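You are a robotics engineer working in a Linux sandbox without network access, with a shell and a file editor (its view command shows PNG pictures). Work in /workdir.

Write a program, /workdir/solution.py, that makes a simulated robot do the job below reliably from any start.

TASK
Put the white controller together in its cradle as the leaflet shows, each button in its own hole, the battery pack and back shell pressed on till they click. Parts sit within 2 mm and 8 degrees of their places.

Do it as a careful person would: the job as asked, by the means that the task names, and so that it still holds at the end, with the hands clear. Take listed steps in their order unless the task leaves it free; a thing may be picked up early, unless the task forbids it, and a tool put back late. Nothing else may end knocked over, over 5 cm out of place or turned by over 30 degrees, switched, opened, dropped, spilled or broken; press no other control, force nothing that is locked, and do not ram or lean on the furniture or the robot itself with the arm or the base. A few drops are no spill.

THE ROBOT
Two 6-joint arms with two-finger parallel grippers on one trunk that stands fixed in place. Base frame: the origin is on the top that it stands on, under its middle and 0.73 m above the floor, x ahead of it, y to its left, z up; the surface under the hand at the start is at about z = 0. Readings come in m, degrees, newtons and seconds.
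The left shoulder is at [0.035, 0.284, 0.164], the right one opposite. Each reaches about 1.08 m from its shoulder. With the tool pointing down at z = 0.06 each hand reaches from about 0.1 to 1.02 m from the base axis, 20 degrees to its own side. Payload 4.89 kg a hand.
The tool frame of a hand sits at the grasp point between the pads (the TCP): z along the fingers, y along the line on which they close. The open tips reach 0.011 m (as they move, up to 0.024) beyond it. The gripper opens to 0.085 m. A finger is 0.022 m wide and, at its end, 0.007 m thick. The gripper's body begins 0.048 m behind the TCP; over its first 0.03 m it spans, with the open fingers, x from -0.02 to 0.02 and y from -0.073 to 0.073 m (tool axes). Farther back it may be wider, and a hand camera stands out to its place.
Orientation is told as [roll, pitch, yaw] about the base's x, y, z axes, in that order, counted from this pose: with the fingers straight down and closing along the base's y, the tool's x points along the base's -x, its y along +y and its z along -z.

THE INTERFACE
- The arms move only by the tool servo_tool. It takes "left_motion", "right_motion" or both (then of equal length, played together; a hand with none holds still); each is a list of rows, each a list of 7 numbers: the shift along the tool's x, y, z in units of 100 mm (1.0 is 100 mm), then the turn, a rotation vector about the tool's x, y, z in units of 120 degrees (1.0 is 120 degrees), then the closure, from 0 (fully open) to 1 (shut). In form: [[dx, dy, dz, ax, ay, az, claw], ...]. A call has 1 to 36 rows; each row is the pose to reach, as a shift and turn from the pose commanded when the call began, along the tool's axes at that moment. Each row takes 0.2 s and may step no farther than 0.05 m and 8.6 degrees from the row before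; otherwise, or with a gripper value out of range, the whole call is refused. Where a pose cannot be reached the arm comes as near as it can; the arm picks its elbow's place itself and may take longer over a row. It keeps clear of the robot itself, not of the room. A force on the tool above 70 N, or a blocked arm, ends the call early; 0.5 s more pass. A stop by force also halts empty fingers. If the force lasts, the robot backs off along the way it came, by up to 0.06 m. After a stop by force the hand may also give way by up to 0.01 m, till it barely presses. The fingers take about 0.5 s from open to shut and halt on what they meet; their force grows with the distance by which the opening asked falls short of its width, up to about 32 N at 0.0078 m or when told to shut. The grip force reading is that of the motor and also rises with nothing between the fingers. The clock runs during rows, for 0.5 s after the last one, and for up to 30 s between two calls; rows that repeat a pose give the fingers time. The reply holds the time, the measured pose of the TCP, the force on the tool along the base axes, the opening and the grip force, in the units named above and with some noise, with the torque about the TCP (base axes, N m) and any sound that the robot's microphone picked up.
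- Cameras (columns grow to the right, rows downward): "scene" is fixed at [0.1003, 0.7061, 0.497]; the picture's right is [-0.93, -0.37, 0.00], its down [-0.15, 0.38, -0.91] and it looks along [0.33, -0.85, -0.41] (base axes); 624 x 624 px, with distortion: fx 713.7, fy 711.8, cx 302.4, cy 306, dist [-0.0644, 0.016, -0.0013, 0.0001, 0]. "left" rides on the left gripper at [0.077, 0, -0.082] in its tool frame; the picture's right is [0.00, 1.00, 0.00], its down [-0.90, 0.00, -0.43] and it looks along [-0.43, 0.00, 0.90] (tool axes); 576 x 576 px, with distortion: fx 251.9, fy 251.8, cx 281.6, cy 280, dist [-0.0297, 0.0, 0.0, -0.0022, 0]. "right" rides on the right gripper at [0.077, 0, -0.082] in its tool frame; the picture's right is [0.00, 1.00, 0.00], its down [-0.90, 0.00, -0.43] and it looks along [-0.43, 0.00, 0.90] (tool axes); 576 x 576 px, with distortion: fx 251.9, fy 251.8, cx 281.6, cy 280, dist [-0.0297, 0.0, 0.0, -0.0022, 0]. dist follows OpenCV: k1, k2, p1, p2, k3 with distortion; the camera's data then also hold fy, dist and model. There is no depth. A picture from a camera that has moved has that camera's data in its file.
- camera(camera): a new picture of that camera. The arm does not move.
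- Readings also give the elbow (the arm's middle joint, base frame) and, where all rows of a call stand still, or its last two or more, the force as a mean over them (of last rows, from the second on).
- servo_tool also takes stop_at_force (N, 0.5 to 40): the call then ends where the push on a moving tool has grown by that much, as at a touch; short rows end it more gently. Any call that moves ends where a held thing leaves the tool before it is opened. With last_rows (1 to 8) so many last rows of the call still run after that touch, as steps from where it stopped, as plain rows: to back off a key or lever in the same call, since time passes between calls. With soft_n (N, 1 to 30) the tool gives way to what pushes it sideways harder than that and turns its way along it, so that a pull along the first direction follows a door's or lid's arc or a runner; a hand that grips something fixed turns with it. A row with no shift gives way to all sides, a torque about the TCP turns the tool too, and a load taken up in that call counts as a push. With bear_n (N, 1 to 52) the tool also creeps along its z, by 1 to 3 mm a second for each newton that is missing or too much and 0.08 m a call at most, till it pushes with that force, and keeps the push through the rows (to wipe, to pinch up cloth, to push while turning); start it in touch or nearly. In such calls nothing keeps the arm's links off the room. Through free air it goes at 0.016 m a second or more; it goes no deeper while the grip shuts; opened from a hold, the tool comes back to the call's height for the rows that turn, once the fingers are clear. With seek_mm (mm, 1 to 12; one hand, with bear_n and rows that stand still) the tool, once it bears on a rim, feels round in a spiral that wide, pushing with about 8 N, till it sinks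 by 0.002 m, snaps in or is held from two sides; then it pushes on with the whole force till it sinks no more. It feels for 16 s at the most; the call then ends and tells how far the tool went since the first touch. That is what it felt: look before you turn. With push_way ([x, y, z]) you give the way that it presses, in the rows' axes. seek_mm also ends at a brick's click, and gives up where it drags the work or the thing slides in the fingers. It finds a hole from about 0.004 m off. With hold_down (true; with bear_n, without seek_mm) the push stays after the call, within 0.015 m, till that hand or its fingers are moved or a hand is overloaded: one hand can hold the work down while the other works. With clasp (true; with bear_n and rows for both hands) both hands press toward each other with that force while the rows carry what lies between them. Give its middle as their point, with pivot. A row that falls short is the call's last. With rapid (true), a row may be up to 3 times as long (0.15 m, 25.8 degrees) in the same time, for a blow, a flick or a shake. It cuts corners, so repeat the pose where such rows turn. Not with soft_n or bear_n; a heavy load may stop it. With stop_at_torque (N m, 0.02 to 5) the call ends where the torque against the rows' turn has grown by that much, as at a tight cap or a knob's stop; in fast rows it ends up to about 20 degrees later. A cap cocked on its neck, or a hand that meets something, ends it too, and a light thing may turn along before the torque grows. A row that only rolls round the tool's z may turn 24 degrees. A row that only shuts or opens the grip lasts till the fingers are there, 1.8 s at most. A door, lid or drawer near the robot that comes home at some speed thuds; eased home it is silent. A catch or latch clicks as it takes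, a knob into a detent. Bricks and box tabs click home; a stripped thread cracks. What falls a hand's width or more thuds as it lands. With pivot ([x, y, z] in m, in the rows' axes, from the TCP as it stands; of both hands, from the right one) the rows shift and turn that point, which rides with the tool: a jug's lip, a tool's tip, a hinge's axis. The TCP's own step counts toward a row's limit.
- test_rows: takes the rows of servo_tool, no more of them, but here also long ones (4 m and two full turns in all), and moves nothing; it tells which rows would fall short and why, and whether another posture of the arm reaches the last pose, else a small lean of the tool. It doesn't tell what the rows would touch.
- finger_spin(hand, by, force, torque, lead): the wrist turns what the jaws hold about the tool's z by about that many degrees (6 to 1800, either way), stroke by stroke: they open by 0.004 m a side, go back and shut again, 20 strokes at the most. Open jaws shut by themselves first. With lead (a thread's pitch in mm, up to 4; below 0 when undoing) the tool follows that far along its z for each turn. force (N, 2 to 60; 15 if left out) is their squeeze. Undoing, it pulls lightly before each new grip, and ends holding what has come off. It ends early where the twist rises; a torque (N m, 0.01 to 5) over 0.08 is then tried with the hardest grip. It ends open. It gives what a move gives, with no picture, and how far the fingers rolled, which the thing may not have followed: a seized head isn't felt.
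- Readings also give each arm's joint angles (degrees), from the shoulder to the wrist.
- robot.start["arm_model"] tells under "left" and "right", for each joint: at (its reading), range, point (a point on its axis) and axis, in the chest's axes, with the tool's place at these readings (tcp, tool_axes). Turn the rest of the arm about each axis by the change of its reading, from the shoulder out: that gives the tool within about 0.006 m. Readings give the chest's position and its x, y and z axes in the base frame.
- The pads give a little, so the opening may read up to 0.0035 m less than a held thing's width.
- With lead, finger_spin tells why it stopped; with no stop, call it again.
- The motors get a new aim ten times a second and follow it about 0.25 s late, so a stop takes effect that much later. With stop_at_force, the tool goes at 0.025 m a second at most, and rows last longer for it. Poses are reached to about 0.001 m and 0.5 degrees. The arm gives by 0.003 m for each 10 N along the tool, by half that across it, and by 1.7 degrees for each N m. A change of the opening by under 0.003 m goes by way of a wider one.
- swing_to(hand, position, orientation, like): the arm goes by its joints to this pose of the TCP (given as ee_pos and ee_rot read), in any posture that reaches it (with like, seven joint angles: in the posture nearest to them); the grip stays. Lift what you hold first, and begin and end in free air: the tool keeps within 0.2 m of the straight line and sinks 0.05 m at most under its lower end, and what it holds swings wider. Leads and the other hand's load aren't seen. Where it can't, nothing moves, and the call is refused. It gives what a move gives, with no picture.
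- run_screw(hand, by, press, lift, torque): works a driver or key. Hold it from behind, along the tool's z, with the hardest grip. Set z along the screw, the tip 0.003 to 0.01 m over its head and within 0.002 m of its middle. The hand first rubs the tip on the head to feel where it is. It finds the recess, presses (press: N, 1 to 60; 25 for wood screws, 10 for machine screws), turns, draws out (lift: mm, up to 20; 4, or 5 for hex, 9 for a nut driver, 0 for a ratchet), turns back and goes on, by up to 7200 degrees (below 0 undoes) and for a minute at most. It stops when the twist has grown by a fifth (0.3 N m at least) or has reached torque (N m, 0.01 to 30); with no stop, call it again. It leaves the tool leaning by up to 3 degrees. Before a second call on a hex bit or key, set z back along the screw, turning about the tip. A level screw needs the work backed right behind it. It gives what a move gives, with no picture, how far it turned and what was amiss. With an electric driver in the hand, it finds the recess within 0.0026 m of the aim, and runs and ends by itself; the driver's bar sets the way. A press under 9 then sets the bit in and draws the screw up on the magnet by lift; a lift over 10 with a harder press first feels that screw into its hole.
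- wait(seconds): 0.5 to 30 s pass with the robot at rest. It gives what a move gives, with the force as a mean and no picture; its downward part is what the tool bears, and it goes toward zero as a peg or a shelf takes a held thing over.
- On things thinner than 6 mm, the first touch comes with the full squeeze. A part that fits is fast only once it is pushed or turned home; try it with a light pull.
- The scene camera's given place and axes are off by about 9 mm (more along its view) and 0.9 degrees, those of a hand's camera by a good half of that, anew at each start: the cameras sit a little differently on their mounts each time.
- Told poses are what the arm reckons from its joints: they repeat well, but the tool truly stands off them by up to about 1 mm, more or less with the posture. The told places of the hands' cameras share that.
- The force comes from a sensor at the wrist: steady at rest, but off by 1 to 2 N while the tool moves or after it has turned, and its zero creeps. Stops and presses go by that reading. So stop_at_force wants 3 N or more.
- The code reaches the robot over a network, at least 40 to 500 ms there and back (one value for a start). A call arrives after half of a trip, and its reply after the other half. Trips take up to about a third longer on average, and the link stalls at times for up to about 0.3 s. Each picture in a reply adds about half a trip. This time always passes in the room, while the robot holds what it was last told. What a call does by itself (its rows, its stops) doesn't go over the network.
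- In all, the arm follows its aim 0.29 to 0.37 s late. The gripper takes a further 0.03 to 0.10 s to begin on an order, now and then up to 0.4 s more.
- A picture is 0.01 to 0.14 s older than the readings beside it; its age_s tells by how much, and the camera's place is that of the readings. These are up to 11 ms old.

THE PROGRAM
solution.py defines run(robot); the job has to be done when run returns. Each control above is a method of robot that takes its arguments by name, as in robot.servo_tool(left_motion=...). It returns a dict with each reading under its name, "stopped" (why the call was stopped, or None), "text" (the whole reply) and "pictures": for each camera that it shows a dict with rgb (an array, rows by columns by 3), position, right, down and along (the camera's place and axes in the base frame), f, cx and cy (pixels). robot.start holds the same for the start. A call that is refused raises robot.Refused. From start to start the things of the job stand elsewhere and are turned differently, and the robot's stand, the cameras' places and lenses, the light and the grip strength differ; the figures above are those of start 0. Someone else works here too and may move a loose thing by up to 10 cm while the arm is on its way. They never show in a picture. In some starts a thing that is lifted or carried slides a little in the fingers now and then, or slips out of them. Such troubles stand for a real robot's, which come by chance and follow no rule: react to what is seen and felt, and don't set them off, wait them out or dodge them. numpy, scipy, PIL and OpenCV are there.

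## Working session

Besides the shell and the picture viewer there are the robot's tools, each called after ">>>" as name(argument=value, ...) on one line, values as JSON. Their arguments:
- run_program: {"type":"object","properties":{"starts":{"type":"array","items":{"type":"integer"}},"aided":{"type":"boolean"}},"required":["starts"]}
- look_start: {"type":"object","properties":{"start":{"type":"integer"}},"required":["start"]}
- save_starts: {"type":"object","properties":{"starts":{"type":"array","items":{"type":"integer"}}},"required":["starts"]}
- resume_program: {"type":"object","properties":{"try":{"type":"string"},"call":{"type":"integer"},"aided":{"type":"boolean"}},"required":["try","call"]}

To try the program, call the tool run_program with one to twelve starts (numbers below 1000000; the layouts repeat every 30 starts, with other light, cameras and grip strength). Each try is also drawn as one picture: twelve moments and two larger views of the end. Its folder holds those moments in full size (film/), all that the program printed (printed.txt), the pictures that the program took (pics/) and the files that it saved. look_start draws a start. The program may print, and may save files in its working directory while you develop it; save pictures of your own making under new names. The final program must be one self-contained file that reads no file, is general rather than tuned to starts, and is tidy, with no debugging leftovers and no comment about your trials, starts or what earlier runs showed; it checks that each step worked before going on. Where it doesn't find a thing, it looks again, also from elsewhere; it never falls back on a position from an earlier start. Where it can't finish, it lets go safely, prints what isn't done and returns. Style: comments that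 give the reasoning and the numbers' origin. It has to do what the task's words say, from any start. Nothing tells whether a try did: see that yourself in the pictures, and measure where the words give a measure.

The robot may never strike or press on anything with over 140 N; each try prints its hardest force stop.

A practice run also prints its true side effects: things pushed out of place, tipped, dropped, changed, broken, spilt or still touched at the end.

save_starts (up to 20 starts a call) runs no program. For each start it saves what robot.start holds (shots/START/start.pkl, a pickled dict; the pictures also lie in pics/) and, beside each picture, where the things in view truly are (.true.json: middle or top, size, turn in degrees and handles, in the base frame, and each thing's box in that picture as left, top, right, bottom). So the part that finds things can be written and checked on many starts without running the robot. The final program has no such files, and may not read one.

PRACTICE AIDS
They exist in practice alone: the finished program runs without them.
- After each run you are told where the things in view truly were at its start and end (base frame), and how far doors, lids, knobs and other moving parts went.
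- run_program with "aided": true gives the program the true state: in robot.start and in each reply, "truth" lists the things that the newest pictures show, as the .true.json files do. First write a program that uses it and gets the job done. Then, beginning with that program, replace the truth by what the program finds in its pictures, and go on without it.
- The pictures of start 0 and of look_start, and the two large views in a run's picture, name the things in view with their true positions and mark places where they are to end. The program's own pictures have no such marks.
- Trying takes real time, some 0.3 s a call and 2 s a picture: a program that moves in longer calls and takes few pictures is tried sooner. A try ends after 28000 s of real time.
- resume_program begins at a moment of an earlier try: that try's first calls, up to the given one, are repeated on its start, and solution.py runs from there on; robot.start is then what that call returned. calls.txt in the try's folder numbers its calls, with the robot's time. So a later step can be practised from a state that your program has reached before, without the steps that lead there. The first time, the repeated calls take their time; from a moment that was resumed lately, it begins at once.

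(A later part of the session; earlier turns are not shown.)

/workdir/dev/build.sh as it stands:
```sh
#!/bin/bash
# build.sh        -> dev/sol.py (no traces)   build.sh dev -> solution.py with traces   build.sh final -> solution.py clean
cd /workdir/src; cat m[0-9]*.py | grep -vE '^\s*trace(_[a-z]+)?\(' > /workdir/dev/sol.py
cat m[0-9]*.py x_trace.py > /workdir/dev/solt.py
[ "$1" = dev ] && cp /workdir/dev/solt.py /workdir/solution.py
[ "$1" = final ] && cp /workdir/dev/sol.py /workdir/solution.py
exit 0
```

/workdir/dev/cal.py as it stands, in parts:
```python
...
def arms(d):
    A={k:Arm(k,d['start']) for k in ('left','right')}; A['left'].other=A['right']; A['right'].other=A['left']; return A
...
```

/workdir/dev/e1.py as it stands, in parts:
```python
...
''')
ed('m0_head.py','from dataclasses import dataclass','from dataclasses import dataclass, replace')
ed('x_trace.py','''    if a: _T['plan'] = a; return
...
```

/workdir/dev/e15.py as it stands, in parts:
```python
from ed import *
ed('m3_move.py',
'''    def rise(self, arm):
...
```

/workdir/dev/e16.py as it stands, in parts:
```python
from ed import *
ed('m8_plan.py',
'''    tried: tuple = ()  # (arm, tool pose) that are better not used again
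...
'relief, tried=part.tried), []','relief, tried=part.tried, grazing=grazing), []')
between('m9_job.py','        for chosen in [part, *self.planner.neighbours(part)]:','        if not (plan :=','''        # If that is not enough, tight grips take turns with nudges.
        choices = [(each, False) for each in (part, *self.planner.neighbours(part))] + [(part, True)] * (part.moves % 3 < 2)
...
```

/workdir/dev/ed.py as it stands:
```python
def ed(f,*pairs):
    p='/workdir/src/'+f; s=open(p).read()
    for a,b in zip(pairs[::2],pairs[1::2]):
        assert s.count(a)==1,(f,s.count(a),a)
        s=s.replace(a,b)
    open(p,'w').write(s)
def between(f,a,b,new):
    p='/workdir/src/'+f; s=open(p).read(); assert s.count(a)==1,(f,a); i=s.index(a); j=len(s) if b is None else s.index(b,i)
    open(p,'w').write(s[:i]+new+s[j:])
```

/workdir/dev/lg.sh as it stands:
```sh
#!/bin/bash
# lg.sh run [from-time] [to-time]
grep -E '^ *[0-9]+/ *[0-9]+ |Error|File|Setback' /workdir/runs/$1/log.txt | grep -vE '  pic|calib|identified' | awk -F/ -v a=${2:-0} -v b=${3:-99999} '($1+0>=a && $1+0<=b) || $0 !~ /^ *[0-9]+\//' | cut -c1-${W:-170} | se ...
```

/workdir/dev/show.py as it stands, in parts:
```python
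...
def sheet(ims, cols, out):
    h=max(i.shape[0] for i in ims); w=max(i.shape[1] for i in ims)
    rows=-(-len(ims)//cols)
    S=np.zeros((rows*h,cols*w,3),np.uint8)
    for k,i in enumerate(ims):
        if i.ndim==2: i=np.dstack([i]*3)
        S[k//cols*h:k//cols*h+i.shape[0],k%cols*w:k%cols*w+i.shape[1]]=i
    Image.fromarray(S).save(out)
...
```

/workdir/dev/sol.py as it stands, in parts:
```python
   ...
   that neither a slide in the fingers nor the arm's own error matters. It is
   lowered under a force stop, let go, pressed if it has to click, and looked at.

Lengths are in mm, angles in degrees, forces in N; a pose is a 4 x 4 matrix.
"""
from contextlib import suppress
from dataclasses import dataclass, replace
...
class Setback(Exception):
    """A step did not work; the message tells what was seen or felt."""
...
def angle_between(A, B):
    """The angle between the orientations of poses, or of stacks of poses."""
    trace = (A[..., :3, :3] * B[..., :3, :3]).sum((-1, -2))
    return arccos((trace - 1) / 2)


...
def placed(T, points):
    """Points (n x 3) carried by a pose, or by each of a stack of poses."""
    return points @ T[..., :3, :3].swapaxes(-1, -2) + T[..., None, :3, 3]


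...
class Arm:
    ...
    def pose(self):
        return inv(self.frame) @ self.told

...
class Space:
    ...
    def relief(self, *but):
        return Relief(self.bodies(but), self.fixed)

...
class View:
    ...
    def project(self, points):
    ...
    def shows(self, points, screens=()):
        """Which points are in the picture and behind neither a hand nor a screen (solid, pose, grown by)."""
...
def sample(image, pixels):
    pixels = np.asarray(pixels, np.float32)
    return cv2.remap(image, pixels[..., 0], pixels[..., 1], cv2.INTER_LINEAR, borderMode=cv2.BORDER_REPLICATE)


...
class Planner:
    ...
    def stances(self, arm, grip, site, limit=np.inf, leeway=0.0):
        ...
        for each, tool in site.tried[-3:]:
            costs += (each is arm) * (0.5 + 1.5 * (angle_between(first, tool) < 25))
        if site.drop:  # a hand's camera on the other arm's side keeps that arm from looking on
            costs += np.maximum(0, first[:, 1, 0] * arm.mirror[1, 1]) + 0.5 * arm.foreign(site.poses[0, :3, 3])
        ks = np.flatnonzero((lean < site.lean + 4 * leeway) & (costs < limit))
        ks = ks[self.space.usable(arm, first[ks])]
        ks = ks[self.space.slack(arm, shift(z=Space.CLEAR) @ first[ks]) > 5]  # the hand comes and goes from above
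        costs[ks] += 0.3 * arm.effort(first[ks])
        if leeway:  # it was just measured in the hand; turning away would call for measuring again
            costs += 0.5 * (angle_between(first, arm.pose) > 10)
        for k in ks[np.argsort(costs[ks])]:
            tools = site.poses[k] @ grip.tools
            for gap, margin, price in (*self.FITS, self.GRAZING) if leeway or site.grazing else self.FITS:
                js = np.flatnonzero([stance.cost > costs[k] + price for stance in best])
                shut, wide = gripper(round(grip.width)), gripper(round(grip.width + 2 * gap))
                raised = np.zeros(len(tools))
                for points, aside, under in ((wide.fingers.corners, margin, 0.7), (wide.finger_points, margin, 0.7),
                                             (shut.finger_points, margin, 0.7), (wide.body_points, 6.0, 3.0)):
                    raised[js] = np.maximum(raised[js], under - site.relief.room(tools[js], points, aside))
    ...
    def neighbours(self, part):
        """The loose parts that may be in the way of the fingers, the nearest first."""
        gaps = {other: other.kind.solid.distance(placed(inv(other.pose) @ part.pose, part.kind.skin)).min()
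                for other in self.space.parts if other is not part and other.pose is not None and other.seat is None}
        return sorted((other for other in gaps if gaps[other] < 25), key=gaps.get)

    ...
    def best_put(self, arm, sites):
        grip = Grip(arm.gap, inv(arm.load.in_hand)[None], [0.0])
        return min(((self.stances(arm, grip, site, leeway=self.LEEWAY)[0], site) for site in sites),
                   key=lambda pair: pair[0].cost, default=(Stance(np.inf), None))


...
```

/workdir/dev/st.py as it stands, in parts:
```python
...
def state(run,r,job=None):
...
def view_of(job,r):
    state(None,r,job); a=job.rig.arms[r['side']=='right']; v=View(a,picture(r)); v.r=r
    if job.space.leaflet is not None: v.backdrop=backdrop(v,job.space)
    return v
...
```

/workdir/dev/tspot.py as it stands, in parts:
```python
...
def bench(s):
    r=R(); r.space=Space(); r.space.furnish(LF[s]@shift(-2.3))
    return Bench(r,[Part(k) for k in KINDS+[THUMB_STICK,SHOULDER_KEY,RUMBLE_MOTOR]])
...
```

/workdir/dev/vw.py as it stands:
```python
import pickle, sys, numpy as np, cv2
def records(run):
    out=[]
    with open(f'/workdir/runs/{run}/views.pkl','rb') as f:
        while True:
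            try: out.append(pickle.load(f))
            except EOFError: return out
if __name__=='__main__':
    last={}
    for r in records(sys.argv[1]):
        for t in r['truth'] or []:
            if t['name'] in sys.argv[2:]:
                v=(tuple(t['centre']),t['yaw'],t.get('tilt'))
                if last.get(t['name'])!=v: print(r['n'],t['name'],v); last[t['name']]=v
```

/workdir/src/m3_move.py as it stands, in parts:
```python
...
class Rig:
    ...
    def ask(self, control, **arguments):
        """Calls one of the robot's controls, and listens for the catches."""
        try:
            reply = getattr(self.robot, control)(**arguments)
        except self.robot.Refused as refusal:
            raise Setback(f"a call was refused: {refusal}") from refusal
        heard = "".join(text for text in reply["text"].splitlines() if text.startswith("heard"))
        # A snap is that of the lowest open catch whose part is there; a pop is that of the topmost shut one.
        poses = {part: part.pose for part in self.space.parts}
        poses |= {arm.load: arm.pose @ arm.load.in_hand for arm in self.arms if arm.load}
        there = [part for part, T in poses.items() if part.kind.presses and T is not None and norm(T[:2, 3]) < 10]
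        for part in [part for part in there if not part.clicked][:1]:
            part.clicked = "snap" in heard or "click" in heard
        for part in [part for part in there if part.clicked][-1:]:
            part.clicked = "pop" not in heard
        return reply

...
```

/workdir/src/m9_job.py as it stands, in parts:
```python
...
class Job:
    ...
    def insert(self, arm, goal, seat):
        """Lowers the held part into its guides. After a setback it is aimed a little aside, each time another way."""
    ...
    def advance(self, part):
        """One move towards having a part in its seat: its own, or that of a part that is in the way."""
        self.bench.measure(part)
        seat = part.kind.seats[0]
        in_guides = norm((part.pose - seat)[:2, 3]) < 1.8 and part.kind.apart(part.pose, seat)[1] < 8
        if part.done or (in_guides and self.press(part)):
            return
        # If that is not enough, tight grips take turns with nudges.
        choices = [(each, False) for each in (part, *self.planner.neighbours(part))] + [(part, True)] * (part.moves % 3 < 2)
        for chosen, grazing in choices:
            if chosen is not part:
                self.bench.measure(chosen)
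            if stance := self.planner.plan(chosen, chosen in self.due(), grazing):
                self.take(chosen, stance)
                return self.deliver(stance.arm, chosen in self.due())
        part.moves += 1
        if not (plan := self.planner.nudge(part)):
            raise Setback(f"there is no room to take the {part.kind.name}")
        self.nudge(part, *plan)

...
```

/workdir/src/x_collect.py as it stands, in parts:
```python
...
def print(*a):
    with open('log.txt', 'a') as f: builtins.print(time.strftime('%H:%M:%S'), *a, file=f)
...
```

```bash
cd /workdir/src; cat m6_fit.py
```

```text
# ---------------------------------------------------- fitting shapes to pictures

def seen_edges(view, solid, T, screens):
    """A solid's visible edges: points, pixels, outward normals, and which are outline rather than crease."""
    at, along, n1, n2 = solid.edges
    eye = point_of(inv(T), view.eye)
    front1, front2 = (((eye - at) * n).sum(1) > 0 for n in (n1, n2))
    keep = (front1 != front2) | (front1 & ((n1 * n2).sum(1) < 0.8))
    at, along, out = at[keep], along[keep], unit(n1 + n2)[keep]
    keep = ~solid.hides(eye, at + 0.03 * out, 0.0) & view.shows(placed(T, at + 0.3 * out), screens)
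    at, along, out = at[keep], along[keep], out[keep]
    across = unit(np.cross(along, at - eye))
    beside = at + 0.3 * across * np.sign((across * out).sum(1, keepdims=True))
    outline = ~solid.hides(eye, eye + 4 * (beside - eye), 0.0)
    points = placed(T, at)
    return (points, *view.normals(points, along @ T[:3, :3].T, out @ T[:3, :3].T), outline)


def springs(shifts=7.0, tilts=22.0, yaw=22.0):
    """The stiffness that lets a fit stray from its start by about so many mm and degrees."""
    return np.diag(np.array([shifts, shifts, shifts, tilts, tilts, yaw], float) ** -2)


class Fit:
    """A pose, how well its edges match (0.3 by chance, 0.5 to 1 if right), and their information."""

    def __init__(self, pose, score=0.0, information=np.zeros((6, 6))):
        self.pose, self.score, self.information = pose, score, information

    @property
    def doubt(self):
        """How many mm the place may be off, in the direction in which it is least sure."""
        return np.sqrt(np.linalg.eigvalsh(inv(self.information[:3, :3] + 1e-4 * np.eye(3)))[-1])


class Matcher:
    """Finds one kind of part in some views."""

    # Shade and glints change brightness, so a change of colour counts for more.
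    CONTRAST = np.array([[0.33, 0.33, 0.33], [1.2, -1.2, 0], [0.6, 0.6, -1.2]], np.float32)

    def __init__(self, kind, views, screens=()):
        self.kind, self.solid, self.views, self.screens = kind, kind.solid, views, screens
        self.evidence = []  # from -1 (backdrop) to 1 (the part's colour); 0 where it may be either or is hidden
        for view in views:
            own, other = np.max([view.likeness(tone) for tone in kind.colours], 0), view.backdrop
            self.evidence.append((own - other + 0.2 * (1 - own) * (1 - other)) * ~view.behind_hands)

    def _edges(self, T, reach):
        """For the edge points of all views: how their pixels move with the pose, and the steps found across them."""
        rows = []
        for view, evidence in zip(self.views, self.evidence):
            points, pixels, normals, outline = seen_edges(view, self.solid, T, self.screens)
            if len(points):
                change, offsets = steps_across(view.rgb, pixels, normals, reach)
                inside, outside = (sample(evidence, pixels[:, None] + normals[:, None] * (offsets + side)[:, None])
                                   for side in (-2.5, 2.5))
                suits = np.where(outline[:, None], np.clip(0.3 + 0.45 * inside - 0.25 * outside, 0.05, 1), 0.5)
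                strength = np.tanh(norm(change @ self.CONTRAST.T, axis=-1) / 40)
                moves = pixel_moves(view.slopes(points, normals), points - point_of(T, self.solid.middle))
                rows.append((moves, strength, suits, outline))
        return rows and (offsets, *(np.concatenate(column) for column in zip(*rows)))

    def refine(self, T, reaches, stiffness=springs()):
        """Lays the part's edges on those in the pictures, searching so many pixels in each round."""
        start, fit = T @ shift(*self.solid.middle), Fit(T)
        for reach in reaches:
            if not (edges := self._edges(T, reach)):
                return Fit(T)
            offsets, moves, strength, suits, outline = edges
            offset, peak = best_step(strength, offsets, reach, suits)
            weights = np.tanh(peak * 8) * (0.5 + 0.5 * outline)
            now = T @ shift(*self.solid.middle)
            step, information = solve_edges(moves, offset, weights, reach / 2, stiffness, difference(start, now))
            T = twist(step, now[:3, 3]) @ T
            # Creases are often faint, so they only add what they score above chance.
            matched = weights * np.exp(-(offset / 0.9) ** 2) - 0.1 * ~outline
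            fit = Fit(T, matched.sum() / (outline.sum() + 5), information)
        return fit

    def shuffle(self, T, steps):
        """The pose after that of the steps (shift and turn about its middle) which meets most edges."""
        if not (edges := self._edges(T, 30)):
            return T
        offsets, moves, strength, suits, outline = edges
        met = cv2.blur(np.tanh(strength * suits * 4) * (0.4 + 0.6 * outline[:, None]), (5, 1))
        columns = np.clip(np.rint((steps @ moves.T - offsets[0]) * 2).astype(int), 0, len(offsets) - 1)
        return twist(steps[met[np.arange(len(met)), columns].sum(1).argmax()], point_of(T, self.solid.middle)) @ T

    def agreement(self, T):
        """From 0 to 1, how far the part's colours are there where this pose puts it."""
        points = placed(T, self.kind.skin[::3])
        pixels = [view.project(points)[view.shows(points, self.screens)].astype(int) for view in self.views]
        shares = [sum(view.likeness(tone)[p[:, 1], p[:, 0]].sum() for view, p in zip(self.views, pixels)) / share
                  for tone, share in self.kind.colours.items()]
        return np.minimum(1.0, np.divide(shares, 1 + sum(map(len, pixels)))).prod() ** (1 / len(shares))

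    def overlay(self, groups, near, reach):
        """For each group of orientations, poses near a place, in the order in which they cover the evidence."""
        cell, half = self.solid.radius / 16, 21
        size = half + int(1.8 * reach / cell) + 1
        steps = np.arange(-reach, reach + 0.01, min(cell, 3.0))
        grid = np.stack(np.meshgrid(steps, steps, steps), -1).reshape(-1, 3) + near
        patches, likely = [], 0
        for view, evidence in zip(self.views, self.evidence):
            # Each picture is laid on a plane square to its sight line, so that all have one scale.
            sight = view.eye - near
            axes = levelled(unit(sight))[:2, :3]
            pixels = view.project(np.stack(np.mgrid[-size:size + 1, -size:size + 1], -1) * cell @ axes + near)
            patch = sample(evidence, pixels) * ((pixels > 0) & (pixels < view.size)).all(-1)

            def flat(points, sight=sight, axes=axes):
                return (points - near) @ axes.T / (1 - (points - near) @ sight / (sight @ sight))[..., None] / cell

            cells = np.clip(np.rint(flat(grid)).astype(int) + size - half, 0, 2 * (size - half))
            likely = likely + cv2.GaussianBlur(patch, (0, 0), 6)[tuple((cells + half).T)]
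            patches.append((patch, flat, cells))
        keep = np.argsort(-likely)[:4000]

        def covered(R):
            T, score = shift(*grid[keep[0]]) @ R @ shift(*-self.solid.middle), 0
            for patch, flat, cells in patches:
                corners = flat(placed(T, self.solid.corners)) - flat(grid[keep[0]]) + half
                pattern = np.zeros((2 * half + 1,) * 2, np.float32)
                for piece in np.split(np.rint(corners[:, ::-1] * 16).astype(np.int32), self.solid.splits):
                    cv2.fillConvexPoly(pattern, cv2.convexHull(piece), 1.0, shift=4)
                score = score + cv2.matchTemplate(patch, pattern, cv2.TM_CCORR)[tuple(cells[keep].T)]
            return Fit(shift(*grid[keep[score.argmax()]] - grid[keep[0]]) @ T, score.max())

        return [best_first(map(covered, group)) for group in groups]

    def settle(self, T, tilts, rough=True):
        """Refines a pose, free to tilt by so much; of a rough one, first the place."""
        if self.kind.large and tilts > 1:  # a small error of tilt takes its ends far off
            T = self.refine(T, (30, 30, 20, 14, 10, 7, 5), springs(20.0, tilts)).pose
        elif rough:
            far = self.solid.radius / 3
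            T = self.shuffle(T, spread((far, 9), (far, 9), (min(far, 8), 5), 0, 0, (8, 5)))
            T = self.refine(T, (5, 4), springs(tilts=min(tilts, 3.0), yaw=6.0)).pose
        return self.refine(T, (4, 3, 2.5, 2), springs(tilts=tilts))

    def lying(self, near, reach, relief, guesses=(), thorough=False):
        """Fits of a part that lies near a place, any way up; the most likely first."""
        kind, level = self.kind, 0.03
        groups = self.overlay(kind.resting + (kind.tumbled if thorough else kind.leaning), near, reach)
        resting = best_first(self.settle(group[0].pose, level) for group in groups[:len(kind.resting)])
        leaning = best_first(group[0] for group in groups[len(kind.resting):])[:14 if thorough else 6 if kind.large else 3]
        leaning = best_first(self.settle(T, 22.0) for T in [*guesses, *(fit.pose for fit in [resting[0], *leaning])])
        # Turned over or round, a part looks much the same, so the best fits' twins are tried too.
        for fits, tilts in ((resting, level), (leaning, 22.0)):
            fits += [self.settle(T, tilts, rough=False) for T in [fits[0].pose, *kind.twins_of(fits[0].pose)]]
        for fit in leaning:
            fit.score -= 0.03  # what a free tilt gains from noise alone
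        seats = self.empty_seats()
        for fit in resting + leaning:
            if all(kind.apart(fit.pose, seat)[0] > kind.entry for seat in seats):  # the relief has no holes
                sunk, afloat = (relief.room(fit.pose[None], kind.skin, margin)[0] for margin in (-2.0, 2.0))
                fit.score -= 0.02 * np.clip(max(-sunk, afloat) - 2, 0, 12)
        # In or over a seat too little of it shows for the overlay.
        fits = resting + leaning + [fit for seat in seats if norm(kind.middle(seat) - near) < reach + kind.entry
                                    for fit in self.seated(seat, (0, 0.4, 0.8))]
        for fit in fits:  # edges without its colours are some other thing's
            fit.score -= max(0.0, 0.6 - 3 * self.agreement(fit.pose))
        return best_first(fits)

    def empty_seats(self):
        """The seats that the part could have fallen into, its own or not."""
        return [seat for step in STEPS for kind in step if kind.solid is self.solid for seat in kind.seats
                if not any(solid is self.solid and kind.apart(T, seat)[0] < 3 for solid, T, _ in self.screens)]

    def seated(self, seat, shares=(0,)):
        """Fits of a part square in a seat, and free to tilt at some shares of the way out; the most likely first."""
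        reaches, yaw = (5, 4, 3, 2.5, 2), 0.1 if self.kind is CROSS_PAD else 4.0  # the cross is hidden there
        square = self.refine(seat, reaches, springs(0.1, 0.03, yaw))
        square.score += 0.04
        return best_first([square, *(self.refine(shift(z=self.kind.entry * share) @ seat, reaches, springs(3.0, 4.0, yaw))
                                     for share in shares)])


def best_first(fits):
    return sorted(fits, key=lambda fit: -fit.score)


def backdrop(view, space):
    """From 0 to 1, how well each pixel's colour is explained by what is fixed there."""
    board, leaflet = view.cover(BOARD_TILES, space.board), space.leaflet
    shell = (view.cover(SHELL_FLOOR, np.eye(4)) + view.cover(SHELL_WALLS, np.eye(4))) > 0
    bare = sum(view.cover(solid, T) for solid, T in space.bodies() if solid is CIRCUIT) == 0
    paper = view.cover(LEAFLET, leaflet) * grown(view.cover(SHEET, leaflet), 40) + view.cover(SHEET, leaflet)
    neutral = view.likeness(NEUTRAL) * grown((shell + view.cover(HOLDERS, space.board)) * bare + paper, 2)
    if (plastic := shell & (neutral > 0.5) & ~view.behind_hands).any():
        # Against the shell's plastic, the cross pad is bluer by 0.1 and a stick is darker by 1.3.
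        hue, saturation, level = view.tones
        blueness = saturation * (np.sin(np.radians(hue)) - np.cos(np.radians(hue)))
        neutral[shell & ((blueness > np.median(blueness[plastic]) + 0.05) | (level < np.median(level[plastic]) - 0.75))] = 0
    return np.max([view.likeness(WOOD) * grown(1 - board, 4), view.likeness(FELT) * grown(board, 4), neutral], 0)


def find_leaflet(views):
    """The leaflet's pose: it stands beyond the work board and faces it; its sheet is white and the table is not."""
    def on_sheet(ys, zs):
        return np.array([(0.53 * z, y, z) for y in ys for z in zs])

    def whiteness(poses, points):
        at = placed(poses, points)
        votes = [sample(white, view.project(at)) for view, white in zip(views, whites)]
        return np.sum(votes, 0).sum(1)

    whites = []
    for view in views:
        white = (view.likeness(WHITE) - view.likeness(WOOD) - view.likeness(FELT)) * ~view.behind_hands
        whites.append(np.pad(white[1:-1, 1:-1], 1))
    best, across, up = np.array([205.0, 0.0, 0.0]), np.arange(-200, 201, 10), np.arange(5, 100, 6)
    for span, band in (((36, 200, 8), 12), ((9, 20, 2), 4), ((3, 5, 0.6), 2)):
        grid = best + spread(*zip(span, (9, 21, 7)))
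        poses = np.array([shift(x, y) @ turn("z", yaw) for x, y, yaw in grid])
        inside, outside = (np.vstack([part for d in (side * band / 3, side * band) for part in (
            on_sheet((d - 210, 210 - d), up), on_sheet(across, [d]) if d > 0 else box([d], across, [0]))])
            for side in (1, -1))
        best = grid[(whiteness(poses, inside) - whiteness(poses, outside)).argmax()]
    return shift(*best[:2]) @ turn("z", best[2]) @ shift(-2.3)  # the card's dark edge lies before the white


class Chart:
    """Several views laid together on the bench, to spot colours in."""

    CELL = 2.5

    def __init__(self, views, relief):
        x, y = np.meshgrid(np.arange(-300, 340, self.CELL), np.arange(-540, 540, self.CELL), indexing="ij")
        self.points = np.stack([x, y, 0 * x], -1)
        self.points[..., 2] = np.minimum(relief.under(self.points, -4.0), RIM) + 9  # about a part's middle
        self.open = relief.under(self.points, -4.0) < 60
        self.views, self.pixels, self.weights = views, [], []
        for view in views:
            pixels = view.project(self.points).astype(np.float32)
            sight = view.eye - self.points
            clear = sample(np.pad(~view.behind_hands[1:-1, 1:-1], 1).astype(np.float32), pixels)
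            self.pixels.append(pixels)
            self.weights.append(np.float32(clear * (250 * sight[..., 2] / (sight ** 2).sum(-1)) ** 3))  # near and steep

    def spots(self, kind, free, known):
        """Yields free places where a patch of the part's size and colours stands out, other than at the known poses."""
        fresh = [~grown(sum((view.cover(kind.solid, T) for T in known), view.behind_hands), 2) for view in self.views]
        size = (np.prod(np.ptp(kind.solid.corners, axis=0)[:2])) ** 0.5 / self.CELL
        strength = 1.0
        for tone, share in kind.colours.items():
            telling = tone is not STEEL  # steel looks like the shell, so it need not stand out
            seen = sum(w * sample(view.likeness(tone) * (1 - telling * view.backdrop) * mask, pixels)
                       for view, pixels, w, mask in zip(self.views, self.pixels, self.weights, fresh))
            seen /= sum(self.weights) + 0.02
            patch, around = (cv2.GaussianBlur(seen, (0, 0), factor * size) for factor in (0.3, 0.9))
            strength = np.minimum(strength, (patch - 1.2 * telling * around) / share)
        strength = strength * self.open * free
        while strength.max() > 0.06:
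            cell = np.unravel_index(strength.argmax(), strength.shape)
            yield self.points[cell]
            strength[norm(self.points[..., :2] - self.points[cell][:2], axis=-1) < size * self.CELL] = 0

    def best_views(self, place):
        cell = tuple(np.rint((place - self.points[0, 0])[:2] / self.CELL).astype(int))
        weights = np.array([weight[cell] for weight in self.weights])
        return [self.views[k] for k in np.argsort(-weights)[:3] if weights[k] >= 0.02 * weights.max()]
```

```bash
cd /workdir/dev; ./build.sh; cat pv.py | head -40; ls /workdir/v | head -30; ls /workdir/runs | tr '\n' ' '; df -h /workdir | tail -1
```

```text
# pv.py RUN n1 n2 ... [-z name] : sheet of the program's pictures; -z zooms on the true place of a thing
from st import *
from show import sheet
a=sys.argv[1:]; name=None; half=60
if '-h' in a: k=a.index('-h'); half=int(a[k+1]); del a[k:k+2]
if '-z' in a: k=a.index('-z'); name=a[k+1]; idx=int(a[k+2]) if len(a)>k+2 else 0; a=a[:k]
run=a[0]; R=records(run); ims=[]; job=state(run,R[-1])
for n in map(int,a[1:]):
    r=R[n]; im=picture(r)['rgb']
    if name:
        v=view_of(job,r); P=np.array(eval(name),float) if name[0]=='(' else truth(r,name)[idx][0]
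        c=v.project(P[None])[0]; im=cv2.resize(cv2.getRectSubPix(im,(2*half,2*half),tuple(map(float,c))),(360,360),interpolation=cv2.INTER_CUBIC)
    im=np.ascontiguousarray(im[::-1,::-1]); cv2.putText(im,f"{n} {r['side']}",(3,14),0,0.5,(255,255,0),1); ims.append(im)
sheet(ims,min(len(ims),4 if name else 2),'/tmp/s.png')
a.png
b.png
scenes0.png
scenes12.png
scenes18.png
scenes6.png
007_start12 007_start18 007_start2 008_start2 009_start0 009_start1 009_start10 009_start11 009_start13 009_start16 009_start3 009_start4 014_start0 014_start1 014_start14 014_start15 014_start19 014_start7 014_start8 014_start9 015_start10 015_start11 015_start12 015_start13 015_start16 015_start18 015_start2 015_start3 015_start4 015_start5 016_start10 016_start11 016_start12 016_start13 016_start18 016_start2 016_start3 017_start14 017_start17 017_start18 017_start6 017_start7 017_start9 018_start30 018_start31 018_start37 018_start38 018_start41 018_start47 019_start36 019_start39 019_start44 019_start48 019_start60 019_start61 019_start68 020_start32 020_start33 020_start45 020_start49 020_start67 020_start71 020_start77 /dev/vda        252G   13G   69G  16% /
```

```bash
cd /workdir/dev; cat st.py; cat > leaf.py <<'EOF'
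from st import *
from show import sheet
ims=[]
for run in sys.argv[1:]:
    R=records(run); job=state(run,R[-1]); L=job.space.leaflet; best=None
    y,z=np.meshgrid(np.arange(150,-150,-1.0),np.arange(245,145,-1.0))
    P=placed(L,np.stack([0.53*z,y,z],-1).reshape(-1,3))
    for r in R:
        if r['n']<12: continue
        p=r['pic']
        v=view_of(job,r)
        s=v.shows(P[::200]).mean()
        if s>0.85:
            px=v.project(P); area=cv2.contourArea(cv2.convexHull(px[::50].astype(np.float32)))*s**6
            if best is None or area>best[0]: best=(area,sample(v.rgb,px.reshape(*y.shape,2)).astype(np.uint8))
    if best:
        im=cv2.resize(best[1],(420,140)); cv2.putText(im,run[4:],(3,14),0,0.5,(255,0,0),1); ims.append(im)
sheet(ims,3,'/tmp/s.png')
EOF
time python leaf.py 019_start36 019_start39 019_start44 019_start48 019_start60 019_start61 020_start32 020_start33 020_start45 020_start49 020_start67 020_start71
```

```text
# rebuild the program's state from a run's views.pkl
import os; os.environ['OMP_NUM_THREADS']='1'
import pickle, sys, time, cv2, numpy as np
from vw import records
from sol import *
import sol
np.set_printoptions(suppress=True,linewidth=200,precision=2)
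class Fake:
    class Refused(Exception): pass
    def __init__(s,start): s.start=start; s.calls=[]; s.t=0
    def servo_tool(s,**k):
        r=dict(s.start); r['stopped']=None; r['text']=''
        for a in s.arms:
            rows=k.get(a.side+'_motion'); T=a.told; gap=a.gap
            if rows:
                P=[T@twist(np.array(x[:6])*(100,100,100,120,120,120)) for x in rows]; s.calls.append((a,[inv(a.frame)@p for p in [T]+P])); T=P[-1]; s.t+=.2*len(rows)+.8
                if a.load is None: gap=85*(1-rows[-1][6])
            r[a.side+'_ee_pos']=T[:3,3]/1000; r[a.side+'_ee_rot']=Rotation.from_matrix((T@TOOL_DOWN)[:3,:3]).as_euler('xyz',degrees=True); r[a.side+'_finger_gap']=gap/1000
        return r
    def test_rows(s,**k): return dict(text='')
def picture(r):
    p=dict(r['pic']); p['rgb']=cv2.imdecode(p['rgb'],1); return p
def state(run,r,job=None):
    if job is None:
        f=Fake(pickle.load(open(f'/workdir/runs/{run}/start.pkl','rb'))); job=Job(f); f.arms=job.rig.arms
    for a in job.rig.arms:
        a.frame,a.mount,a.white=r['cal'][a.side]; a.told,a.gap=(r['told'],r['gap']) if a.side==r['side'] else (r['other'],r['ogap'])
        k=r['loads'][a.side]; a.load=None if k is None else job.bench.parts[k]
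    for p,(pose,ih,seat) in zip(job.bench.parts,r['parts']): p.pose,p.in_hand,p.seat=pose,ih,seat
    if r['leaflet'] is not None and (job.space.leaflet is None or not np.allclose(job.space.leaflet,r['leaflet'])): job.space.furnish(r['leaflet'])
    return job
def view_of(job,r):
    state(None,r,job); a=job.rig.arms[r['side']=='right']; v=View(a,picture(r)); v.r=r
    if job.space.leaflet is not None: v.backdrop=backdrop(v,job.space)
    return v
def truth(r,name):
    F=inv(r['cal']['left'][0]); return [(point_of(F,np.array(t['centre'])*1000),t.get('tilt'),t['yaw']) for t in r['truth'] if t['name']==name]
real	1m28.139s
user	1m26.287s
sys	0m0.532s
```

View /tmp/s.png

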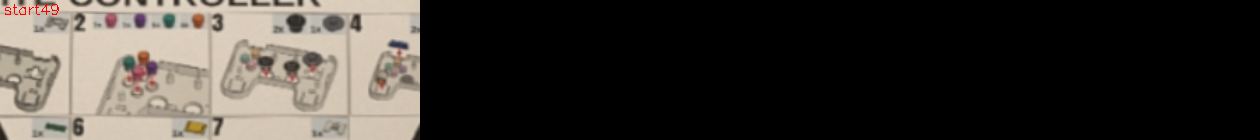

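```bash
cd /workdir/dev; sed -i 's/np.arange(150,-150,-1.0),np.arange(245,145,-1.0)/np.arange(95,25,-0.5),np.arange(220,160,-0.5)/; s/(420,140)/(175,150)/; s/sheet(ims,3/sheet(ims,7/; s/v=view_of(job,r)$/v=view_of(job,r) if r["n"]<40 or r["n"]>95 else v/' leaf.py; sed -i 's/^ims=\[\]/ims=[]; import st; st.backdrop=lambda *a: None/' leaf.py; time python leaf.py 019_start36 019_start39 019_start44 019_start48 019_start60 019_start61 019_start68 020_start32 020_start33 020_start45 020_start49 020_start67 020_start71 020_start77
```

```text
real	0m8.830s
user	0m8.453s
sys	0m0.313s
```

View /tmp/s.png

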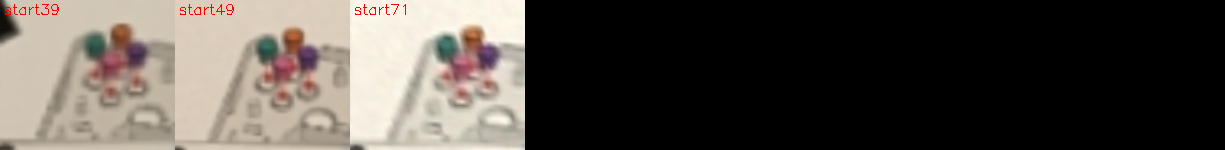

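```bash
cd /workdir/dev; sed -i 's/ if r\["n"\]<40 or r\["n"\]>95 else v//; s/s>0.85/s>0.6/' leaf.py; time python leaf.py $(cd ../runs; ls -d 01[5-9]_* 020_* | while read r; do [ -f $r/views.pkl ] && echo $r; done) 2>&1 | tail -3
```

```text
real	1m3.934s
user	0m58.511s
sys	0m2.681s
```

View /tmp/s.png

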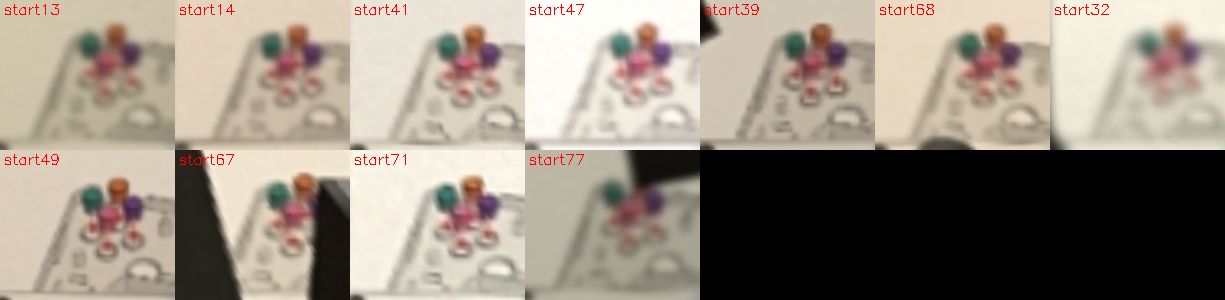

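```bash
cd /workdir; W=170 dev/lg.sh 020_start33 0 790 | grep "rumble\|plan\|SETB\|stopped" | tail -32; echo; W=170 dev/lg.sh 020_start33 60 170 | grep -v "gauged\|JUDGE"
```

```text
 622/ 850 === advance rumble motor
 632/ 861 measured 2 score 0.80 rival 0.27 agree 1.00 rumble motor [-136.3 155.1 9.1] tilt 0 yaw -67 TRUE err [-0.3 0.4 0. ] tilt 125 yaw 113.0
 632/ 861 JUDGE rumble motor None [137.29 22.97]
 632/ 863 plan left w 18 costs 2.7 6.2 2.4 open 30 22 lean 0 0 seat 0
 659/ 895 held rumble motor [1.12 1.07] doubt 0.16 moved [ 1.2 -0.56 -0.34 0.01 1.5 0.23] gap 18.0
 659/ 895 held rumble motor [-45.9 55.9 65.7] tilt 2 yaw 90 TRUE err [1. 1.1 0.7] tilt 126 yaw -90.0
 672/ 913 held rumble motor [1.06 1.02] doubt 0.11 moved [-2.24 1.02 -0.14 0. -1.49 0.14] gap 18.0
 672/ 913 held rumble motor [-45.4 57.1 65.3] tilt 1 yaw -91 TRUE err [0.5 1.3 0.2] tilt 126 yaw 92.0
 684/ 931 held rumble motor [1.16 1.12] doubt 0.15 moved [ 2.34 -1.01 0.15 -0. 1.25 0.05] gap 18.0
 684/ 931 held rumble motor [-44.6 57.4 65.6] tilt 1 yaw 90 TRUE err [1.4 0.7 0.6] tilt 126 yaw -90.0
 690/ 941 held rumble motor [1.05 1.01] doubt 0.13 moved [-1.33 0.61 0.15 0. -0.93 -0.25] gap 18.0
 690/ 941 held rumble motor [ 16.5 250.8 66.7] tilt 1 yaw 120 TRUE err [-0.4 -0.1 -0.4] tilt 126 yaw -58.0
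 698/ 949 === advance rumble motor
 711/ 963 measured 2 score 0.80 rival 0.36 agree 0.99 rumble motor [ 18.4 250.6 23.2] tilt 0 yaw -60 TRUE err [-0.5 -0.2 0.1] tilt 136 yaw -60.0
 711/ 963 JUDGE rumble motor None [206.12 29.72]
 711/ 964 plan left w 27 costs 6.0 3.8 4.9 open 39 39 lean 0 0 seat 0
 731/ 990 held rumble motor [0.93 0.88] doubt 0.26 moved [-0.52 -1.14 0.16 -0.2 -0.21 0.11] gap 26.8
 731/ 990 held rumble motor [-46. 56.3 63.7] tilt 0 yaw -90 TRUE err [ 1. 0.5 -0.3] tilt 136 yaw -89.0
 742/1003 check score 0.83 doubt 0.26 agree 0.73 rumble motor [-47. 56. 41.5] tilt 0 yaw -89 TRUE err [1. 1.2 0.4] tilt 135 yaw -89.0
 742/1003 JUDGE rumble motor 0 [0.05 0.75]
 742/1003 === advance rumble motor
 749/1012 measured 2 score 0.86 rival 0.43 agree 0.96 rumble motor [152.8 257.2 22.8] tilt 0 yaw -90 TRUE err [-0.1 0.3 -0.3] tilt 0 yaw 90.0
 749/1012 JUDGE rumble motor None [284.23 0.22]
 749/1013 plan left w 27 costs 5.3 4.4 4.9 open 39 39 lean 0 0 seat 1
 771/1040 held rumble motor [0.86 0.83] doubt 0.38 moved [-0.09 0.18 -0.11 0.07 2.4 -0.02] gap 26.8
 771/1040 held rumble motor [-46.7 -55.8 63.4] tilt 2 yaw -90 TRUE err [0.2 0.4 0.3] tilt 1 yaw 90.0
 782/1053 check score 0.90 doubt 0.29 agree 0.73 rumble motor [-47. -56.1 41.5] tilt 0 yaw -90 TRUE err [-0.1 1.1 0.4] tilt 0 yaw 90.0
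 782/1053 JUDGE rumble motor 1 [0.11 0.42]
 790/1062 check score 0.79 doubt 0.15 agree 0.68 rumble motor [-46.8 55.7 41.4] tilt 0 yaw -90 TRUE err [1.1 0.9 0.4] tilt 135 yaw -89.0
 790/1062 JUDGE rumble motor 0 [0.35 0.07]
 790/1062 check score 0.84 doubt 0.18 agree 0.77 rumble motor [-47.1 -56. 41.5] tilt 0 yaw -90 TRUE err [-0.2 1.2 0.4] tilt 0 yaw 90.0
 790/1062 JUDGE rumble motor 1 [0.09 0.31]

 64/ 209 === advance teal button
 101/ 230 measured 2 score -0.39 rival -0.59 agree 0.25 teal button [ 31.9 260.8 36.3] tilt 36 yaw 144 TRUE err [ 43. -17.1 16.2] tilt 81 yaw 80.0
 110/ 241 measured 3 score -0.59 rival -0.73 agree 0.00 teal button [ 42.1 270.5 21.6] tilt 4 yaw -120 TRUE err [53.2 -7.3 1.5] tilt 81 yaw 80.0
 110/ 241 !!! SETBACK the teal button is not where it was seen
 114/ 245 === review: rim -0.0 to -0.0
 121/ 252 === advance teal button
 133/ 265 measured 2 score 0.74 rival 0.41 agree 1.00 teal button [-11.2 278.3 20.3] tilt 81 yaw 80 TRUE err [-0.1 0.5 0.2] tilt 81 yaw 80.0
 133/ 269 plan right w 12 costs 4.4 4.3 0.7 open 24 24 lean 36 45 seat None
 145/ 277 recheck score 0.63 agree 1.00 [-0.54 0.09]
 148/ 279 lower [ 0.34 0.35 0.21 0. -0. 0.21] [0. 0.3 0.5]
 150/ 280 shut 12.00 12.40 [-0.5 0.2 0.6]
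 152/ 284 no put 0 inf
 160/ 296 held teal button [0.78 0.73] doubt 0.35 moved [ 0.21 0.46 0.22 0.01 -1.18 0.01] gap 12.0
 160/ 296 held teal button [ -48.5 -207.3 65. ] tilt 1 yaw 135 TRUE err [-0.6 0.9 -0.1] tilt 0 yaw 135.0
 165/ 299 lower [ 0.41 -0.11 0.53 0.02 0.05 0.15] [0.6 0.1 1. ]
 168/ 302 === advance teal button
```

```bash
cd /workdir/dev; grep -n " pic \|held rumble" ../runs/020_start33/log.txt | awk -F: '{print $2}' | awk '$1+0>=655 && $1+0<=692'; cat > /tmp/t.py <<'EOF'
import sys; sys.path.insert(0,'/workdir/dev')
from st import *
run='020_start33'; R=records(run)
ns=[r['n'] for r in R if r['loads']['left'] is not None and r['loads']['left'] in (9,10)]
print(ns)
for a,b in zip(ns[0:6:2],ns[2:8:2]):
    job=state(run,R[a]); arm=job.rig.arms[0]; part=arm.load; part.in_hand=R[b]['parts'][job.bench.parts.index(part)][1]; part.last_seen=np.zeros(3)
    sites=next(job.planner.sites(part,arm.pose@part.in_hand,job.space.relief(),True))
    for s in sites:
        for T in s.poses:
            st_,_=job.planner.best_put(arm,[replace(s,poses=T[None])])
            print(a,s.seat,st_.cost,st_.opening,st_.arm and angle_between(st_.tool,arm.pose), st_.arm and (st_.tool@part.in_hand)[2,3]-T[2,3])
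EOF
python /tmp/t.py
```

```text
 659/ 892   pic 101 left
 659/ 894   pic 102 right
 659/ 895 held rumble motor [1.12 1.07] doubt 0.16 moved [ 1.2  -0.56 -0.34  0.01  1.5   0.23] gap 18.0
 659/ 895 held rumble motor [-45.9  55.9  65.7] tilt 2 yaw 90 TRUE err [1.  1.1 0.7] tilt 126 yaw -90.0
 672/ 911   pic 103 left
 672/ 913   pic 104 right
 672/ 913 held rumble motor [1.06 1.02] doubt 0.11 moved [-2.24  1.02 -0.14  0.   -1.49  0.14] gap 18.0
 672/ 913 held rumble motor [-45.4  57.1  65.3] tilt 1 yaw -91 TRUE err [0.5 1.3 0.2] tilt 126 yaw 92.0
 684/ 930   pic 105 left
 684/ 931   pic 106 right
 684/ 931 held rumble motor [1.16 1.12] doubt 0.15 moved [ 2.34 -1.01  0.15 -0.    1.25  0.05] gap 18.0
 684/ 931 held rumble motor [-44.6  57.4  65.6] tilt 1 yaw 90 TRUE err [1.4 0.7 0.6] tilt 126 yaw -90.0
 690/ 939   pic 107 left
 690/ 941   pic 108 right
 690/ 941 held rumble motor [1.05 1.01] doubt 0.13 moved [-1.33  0.61  0.15  0.   -0.93 -0.25] gap 18.0
 690/ 941 held rumble motor [ 16.5 250.8  66.7] tilt 1 yaw 120 TRUE err [-0.4 -0.1 -0.4] tilt 126 yaw -58.0
[101, 102, 103, 104, 105, 106, 107, 108, 112, 113, 119, 120]
101 0 8.305215514397663 22.0 179.79505586712293 4.903802486062091
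101 0 8.788548431708968 20.4 1.5393952278056924 4.659786026073775
101 1 11.270407268055742 20.4 179.79505586712293 4.659786026073775
101 1 9.513698598211597 20.4 1.5393952278056924 4.659786026073775
103 0 8.855207366864887 20.4 1.4222655453580813 4.765281618958525
103 0 8.213781227639299 22.0 179.45271923726918 4.828911207283497
103 1 9.582883033735913 20.4 1.4222655453580813 4.765281618958525
103 1 8.799659972470826 22.0 179.45271923726918 4.828911207283497
105 0 8.264974591169283 22.0 179.89211514704937 4.855634847539115
105 0 8.768209490476014 20.4 1.4865147775550627 4.641267706268714
105 1 11.25393680836771 20.4 179.89211514704937 4.641267706268714
105 1 9.495960495114568 20.4 1.4865147775550627 4.641267706268714
```

```bash
cat > /tmp/e2.py <<'EOF'
import sys; sys.path.insert(0,'/workdir/dev')
from ed import *
ed('m8_plan.py',
'''        if leeway:  # it was just measured in the hand; turning away would call for measuring again
            costs += 0.5 * (angle_between(first, arm.pose) > 10)
''','''        if leeway and norm((first - arm.pose)[:, :2, 3], axis=1).min() < 15:
            costs += 3 * (angle_between(first, arm.pose) > 10)  # turning away would call for measuring again
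''')
ed('m3_move.py',
'''        # A snap is that of the lowest open catch whose part is there; a pop is that of the topmost shut one.
''','''        # Both parts that click sit on the origin. A snap is the lowest open one's; a pop is the topmost shut one's.
''')
ed('m0_head.py',
'''   lowered under a force stop, let go, pressed if it has to click, and looked at.
''','''   lowered under a force stop, let go, pressed if it has to click, and looked at.
5. A step that does not work raises a Setback. The hands then come up, the shell is
   looked over, a part that was moved or has fallen is looked for, and the work goes
   on from what is seen. A part that the fingers cannot get round is nudged free.
''')
ed('m9_job.py',
'''        # If that is not enough, tight grips take turns with nudges.
        choices = [(each, False) for each in (part, *self.planner.neighbours(part))] + [(part, True)] * (part.moves % 3 < 2)
''','''        # Where neither it nor a neighbour can be taken with room to spare, grazing grips take turns with nudges.
        choices = [(each, False) for each in (part, *self.planner.neighbours(part))]
        if part.moves % 3 < 2:
            choices.append((part, True))
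''')
EOF
python /tmp/e2.py; cd /workdir; dev/build.sh dev; awk 'length>120{print FILENAME": "FNR": "length": "$0}' dev/sol.py
```

```text
dev/sol.py: 260: 121: SHEET = Solid(*[box((0, 3), (y, y + 35), (0, 265)) @ [[1, 0, 0], [0, 1, 0], [0.53, 0, 1]] for y in range(-210, 210, 35)])
dev/sol.py: 752: 128:             points += [placed(twist([0, 0, 0, 0, swivel, 0], (0, 0, tip_reach(arm.gap))) @ arm.load.in_hand, arm.load.kind.skin)
dev/sol.py: 815: 126:                     hidden = [solid.hides(point_of(inv(T), target), placed(inv(T), eyes), grow) for solid, T, grow in screens]
dev/sol.py: 826: 123:         """Brings the better placed arm's camera to bear, from another side than the given eyes; gives that arm or None."""
dev/sol.py: 1130: 121: WOOD, FELT, NEUTRAL = colour((-75, -35), (0.17, 0.62)), colour((-166, -135), (0.25, 0.58)), colour(saturations=(-1, 0.2))
dev/sol.py: 1449: 123:         leaning = best_first(group[0] for group in groups[len(kind.resting):])[:14 if thorough else 6 if kind.large else 3]
dev/sol.py: 1478: 122:         return best_first([square, *(self.refine(shift(z=self.kind.entry * share) @ seat, reaches, springs(3.0, 4.0, yaw))
dev/sol.py: 1497: 124:         neutral[shell & ((blueness > np.median(blueness[plastic]) + 0.05) | (level < np.median(level[plastic]) - 0.75))] = 0
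dev/sol.py: 1596: 125:         """Notes a measured pose, and its seat if it is in one: the task's 2 mm and 8 degrees, less what pictures may err."""
dev/sol.py: 1614: 123:     RIVALS = [[BACK_SHELL], [CIRCUIT_BOARD], [SHOULDER_KEY], BUTTONS, [BATTERY_PACK, RUMBLE_MOTOR, CROSS_PAD, THUMB_STICK]]
dev/sol.py: 1705: 121:         feet = [point_of(inv(arm.frame) @ arm.mirror, share * arm.shoulder) for arm in self.rig.arms for share in (0, 1)]
dev/sol.py: 1711: 127:                 for place, radius in [*zip(feet, (75, 82) * 2), *((place, 15) for each, place in self.barren if each is kind)]:
dev/sol.py: 1730: 124:         rounds = [lambda: self.sweep(self.NEAR), lambda: self.sweep(self.FAR), lambda: self.sweep(self.NEAR + self.FAR, 40)]
dev/sol.py: 1747: 121:         targets = placed(part.pose, kind.solid.middle + 0.3 * np.ptp(kind.solid.corners, axis=0) * spread(*[(1, 2)] * 3))
dev/sol.py: 1758: 124:                     best, *others = best_first(fits + matcher.lying(part.middle, reach, relief, [best.pose], thorough=True))
dev/sol.py: 1782: 123:         stiffness = axes @ np.diag(np.array([5.0, 1.0, 5.0, 0.5, 10.0, 10.0 if kind is CROSS_PAD else 0.5]) ** -2) @ axes.T
dev/sol.py: 1949: 121:             yield [Site(T @ kind.alike, relief, 26.0, kind.drop, k) for k, T in enumerate(kind.seats) if k not in filled]
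dev/sol.py: 1951: 126:         rests = [(kind.all_round(tilt, side, 30), 2.0 if tilt else 1.0) for tilt, side in [(0, 0), *kind.rests] if tilt <= 90]
dev/sol.py: 1963: 121:         """How to take a part so that it can be put where it is best wanted; None if there is no room for the fingers."""
dev/sol.py: 1968: 124:         if not any(take.arm for arm, grip in product(self.arms, part.kind.grips) for take in self.stances(arm, grip, here)):
dev/sol.py: 2012: 124:             return np.clip(relief.under(around + 12 * way, 2.0) - part.middle[2] + 4, 0, 8).mean() + rooms[0] - rooms.mean()
dev/sol.py: 2024: 129:         bear = (own.room(tools, hand.finger_points, -1.5) < 0.6) & (point_of(tools, (0, 0, tip_reach(0)))[:, 2] > part.middle[2])
dev/sol.py: 2026: 122:         for motion, arm in product(self.drags(part, relief), sorted(self.arms, key=lambda arm: arm.foreign(part.middle))):
```

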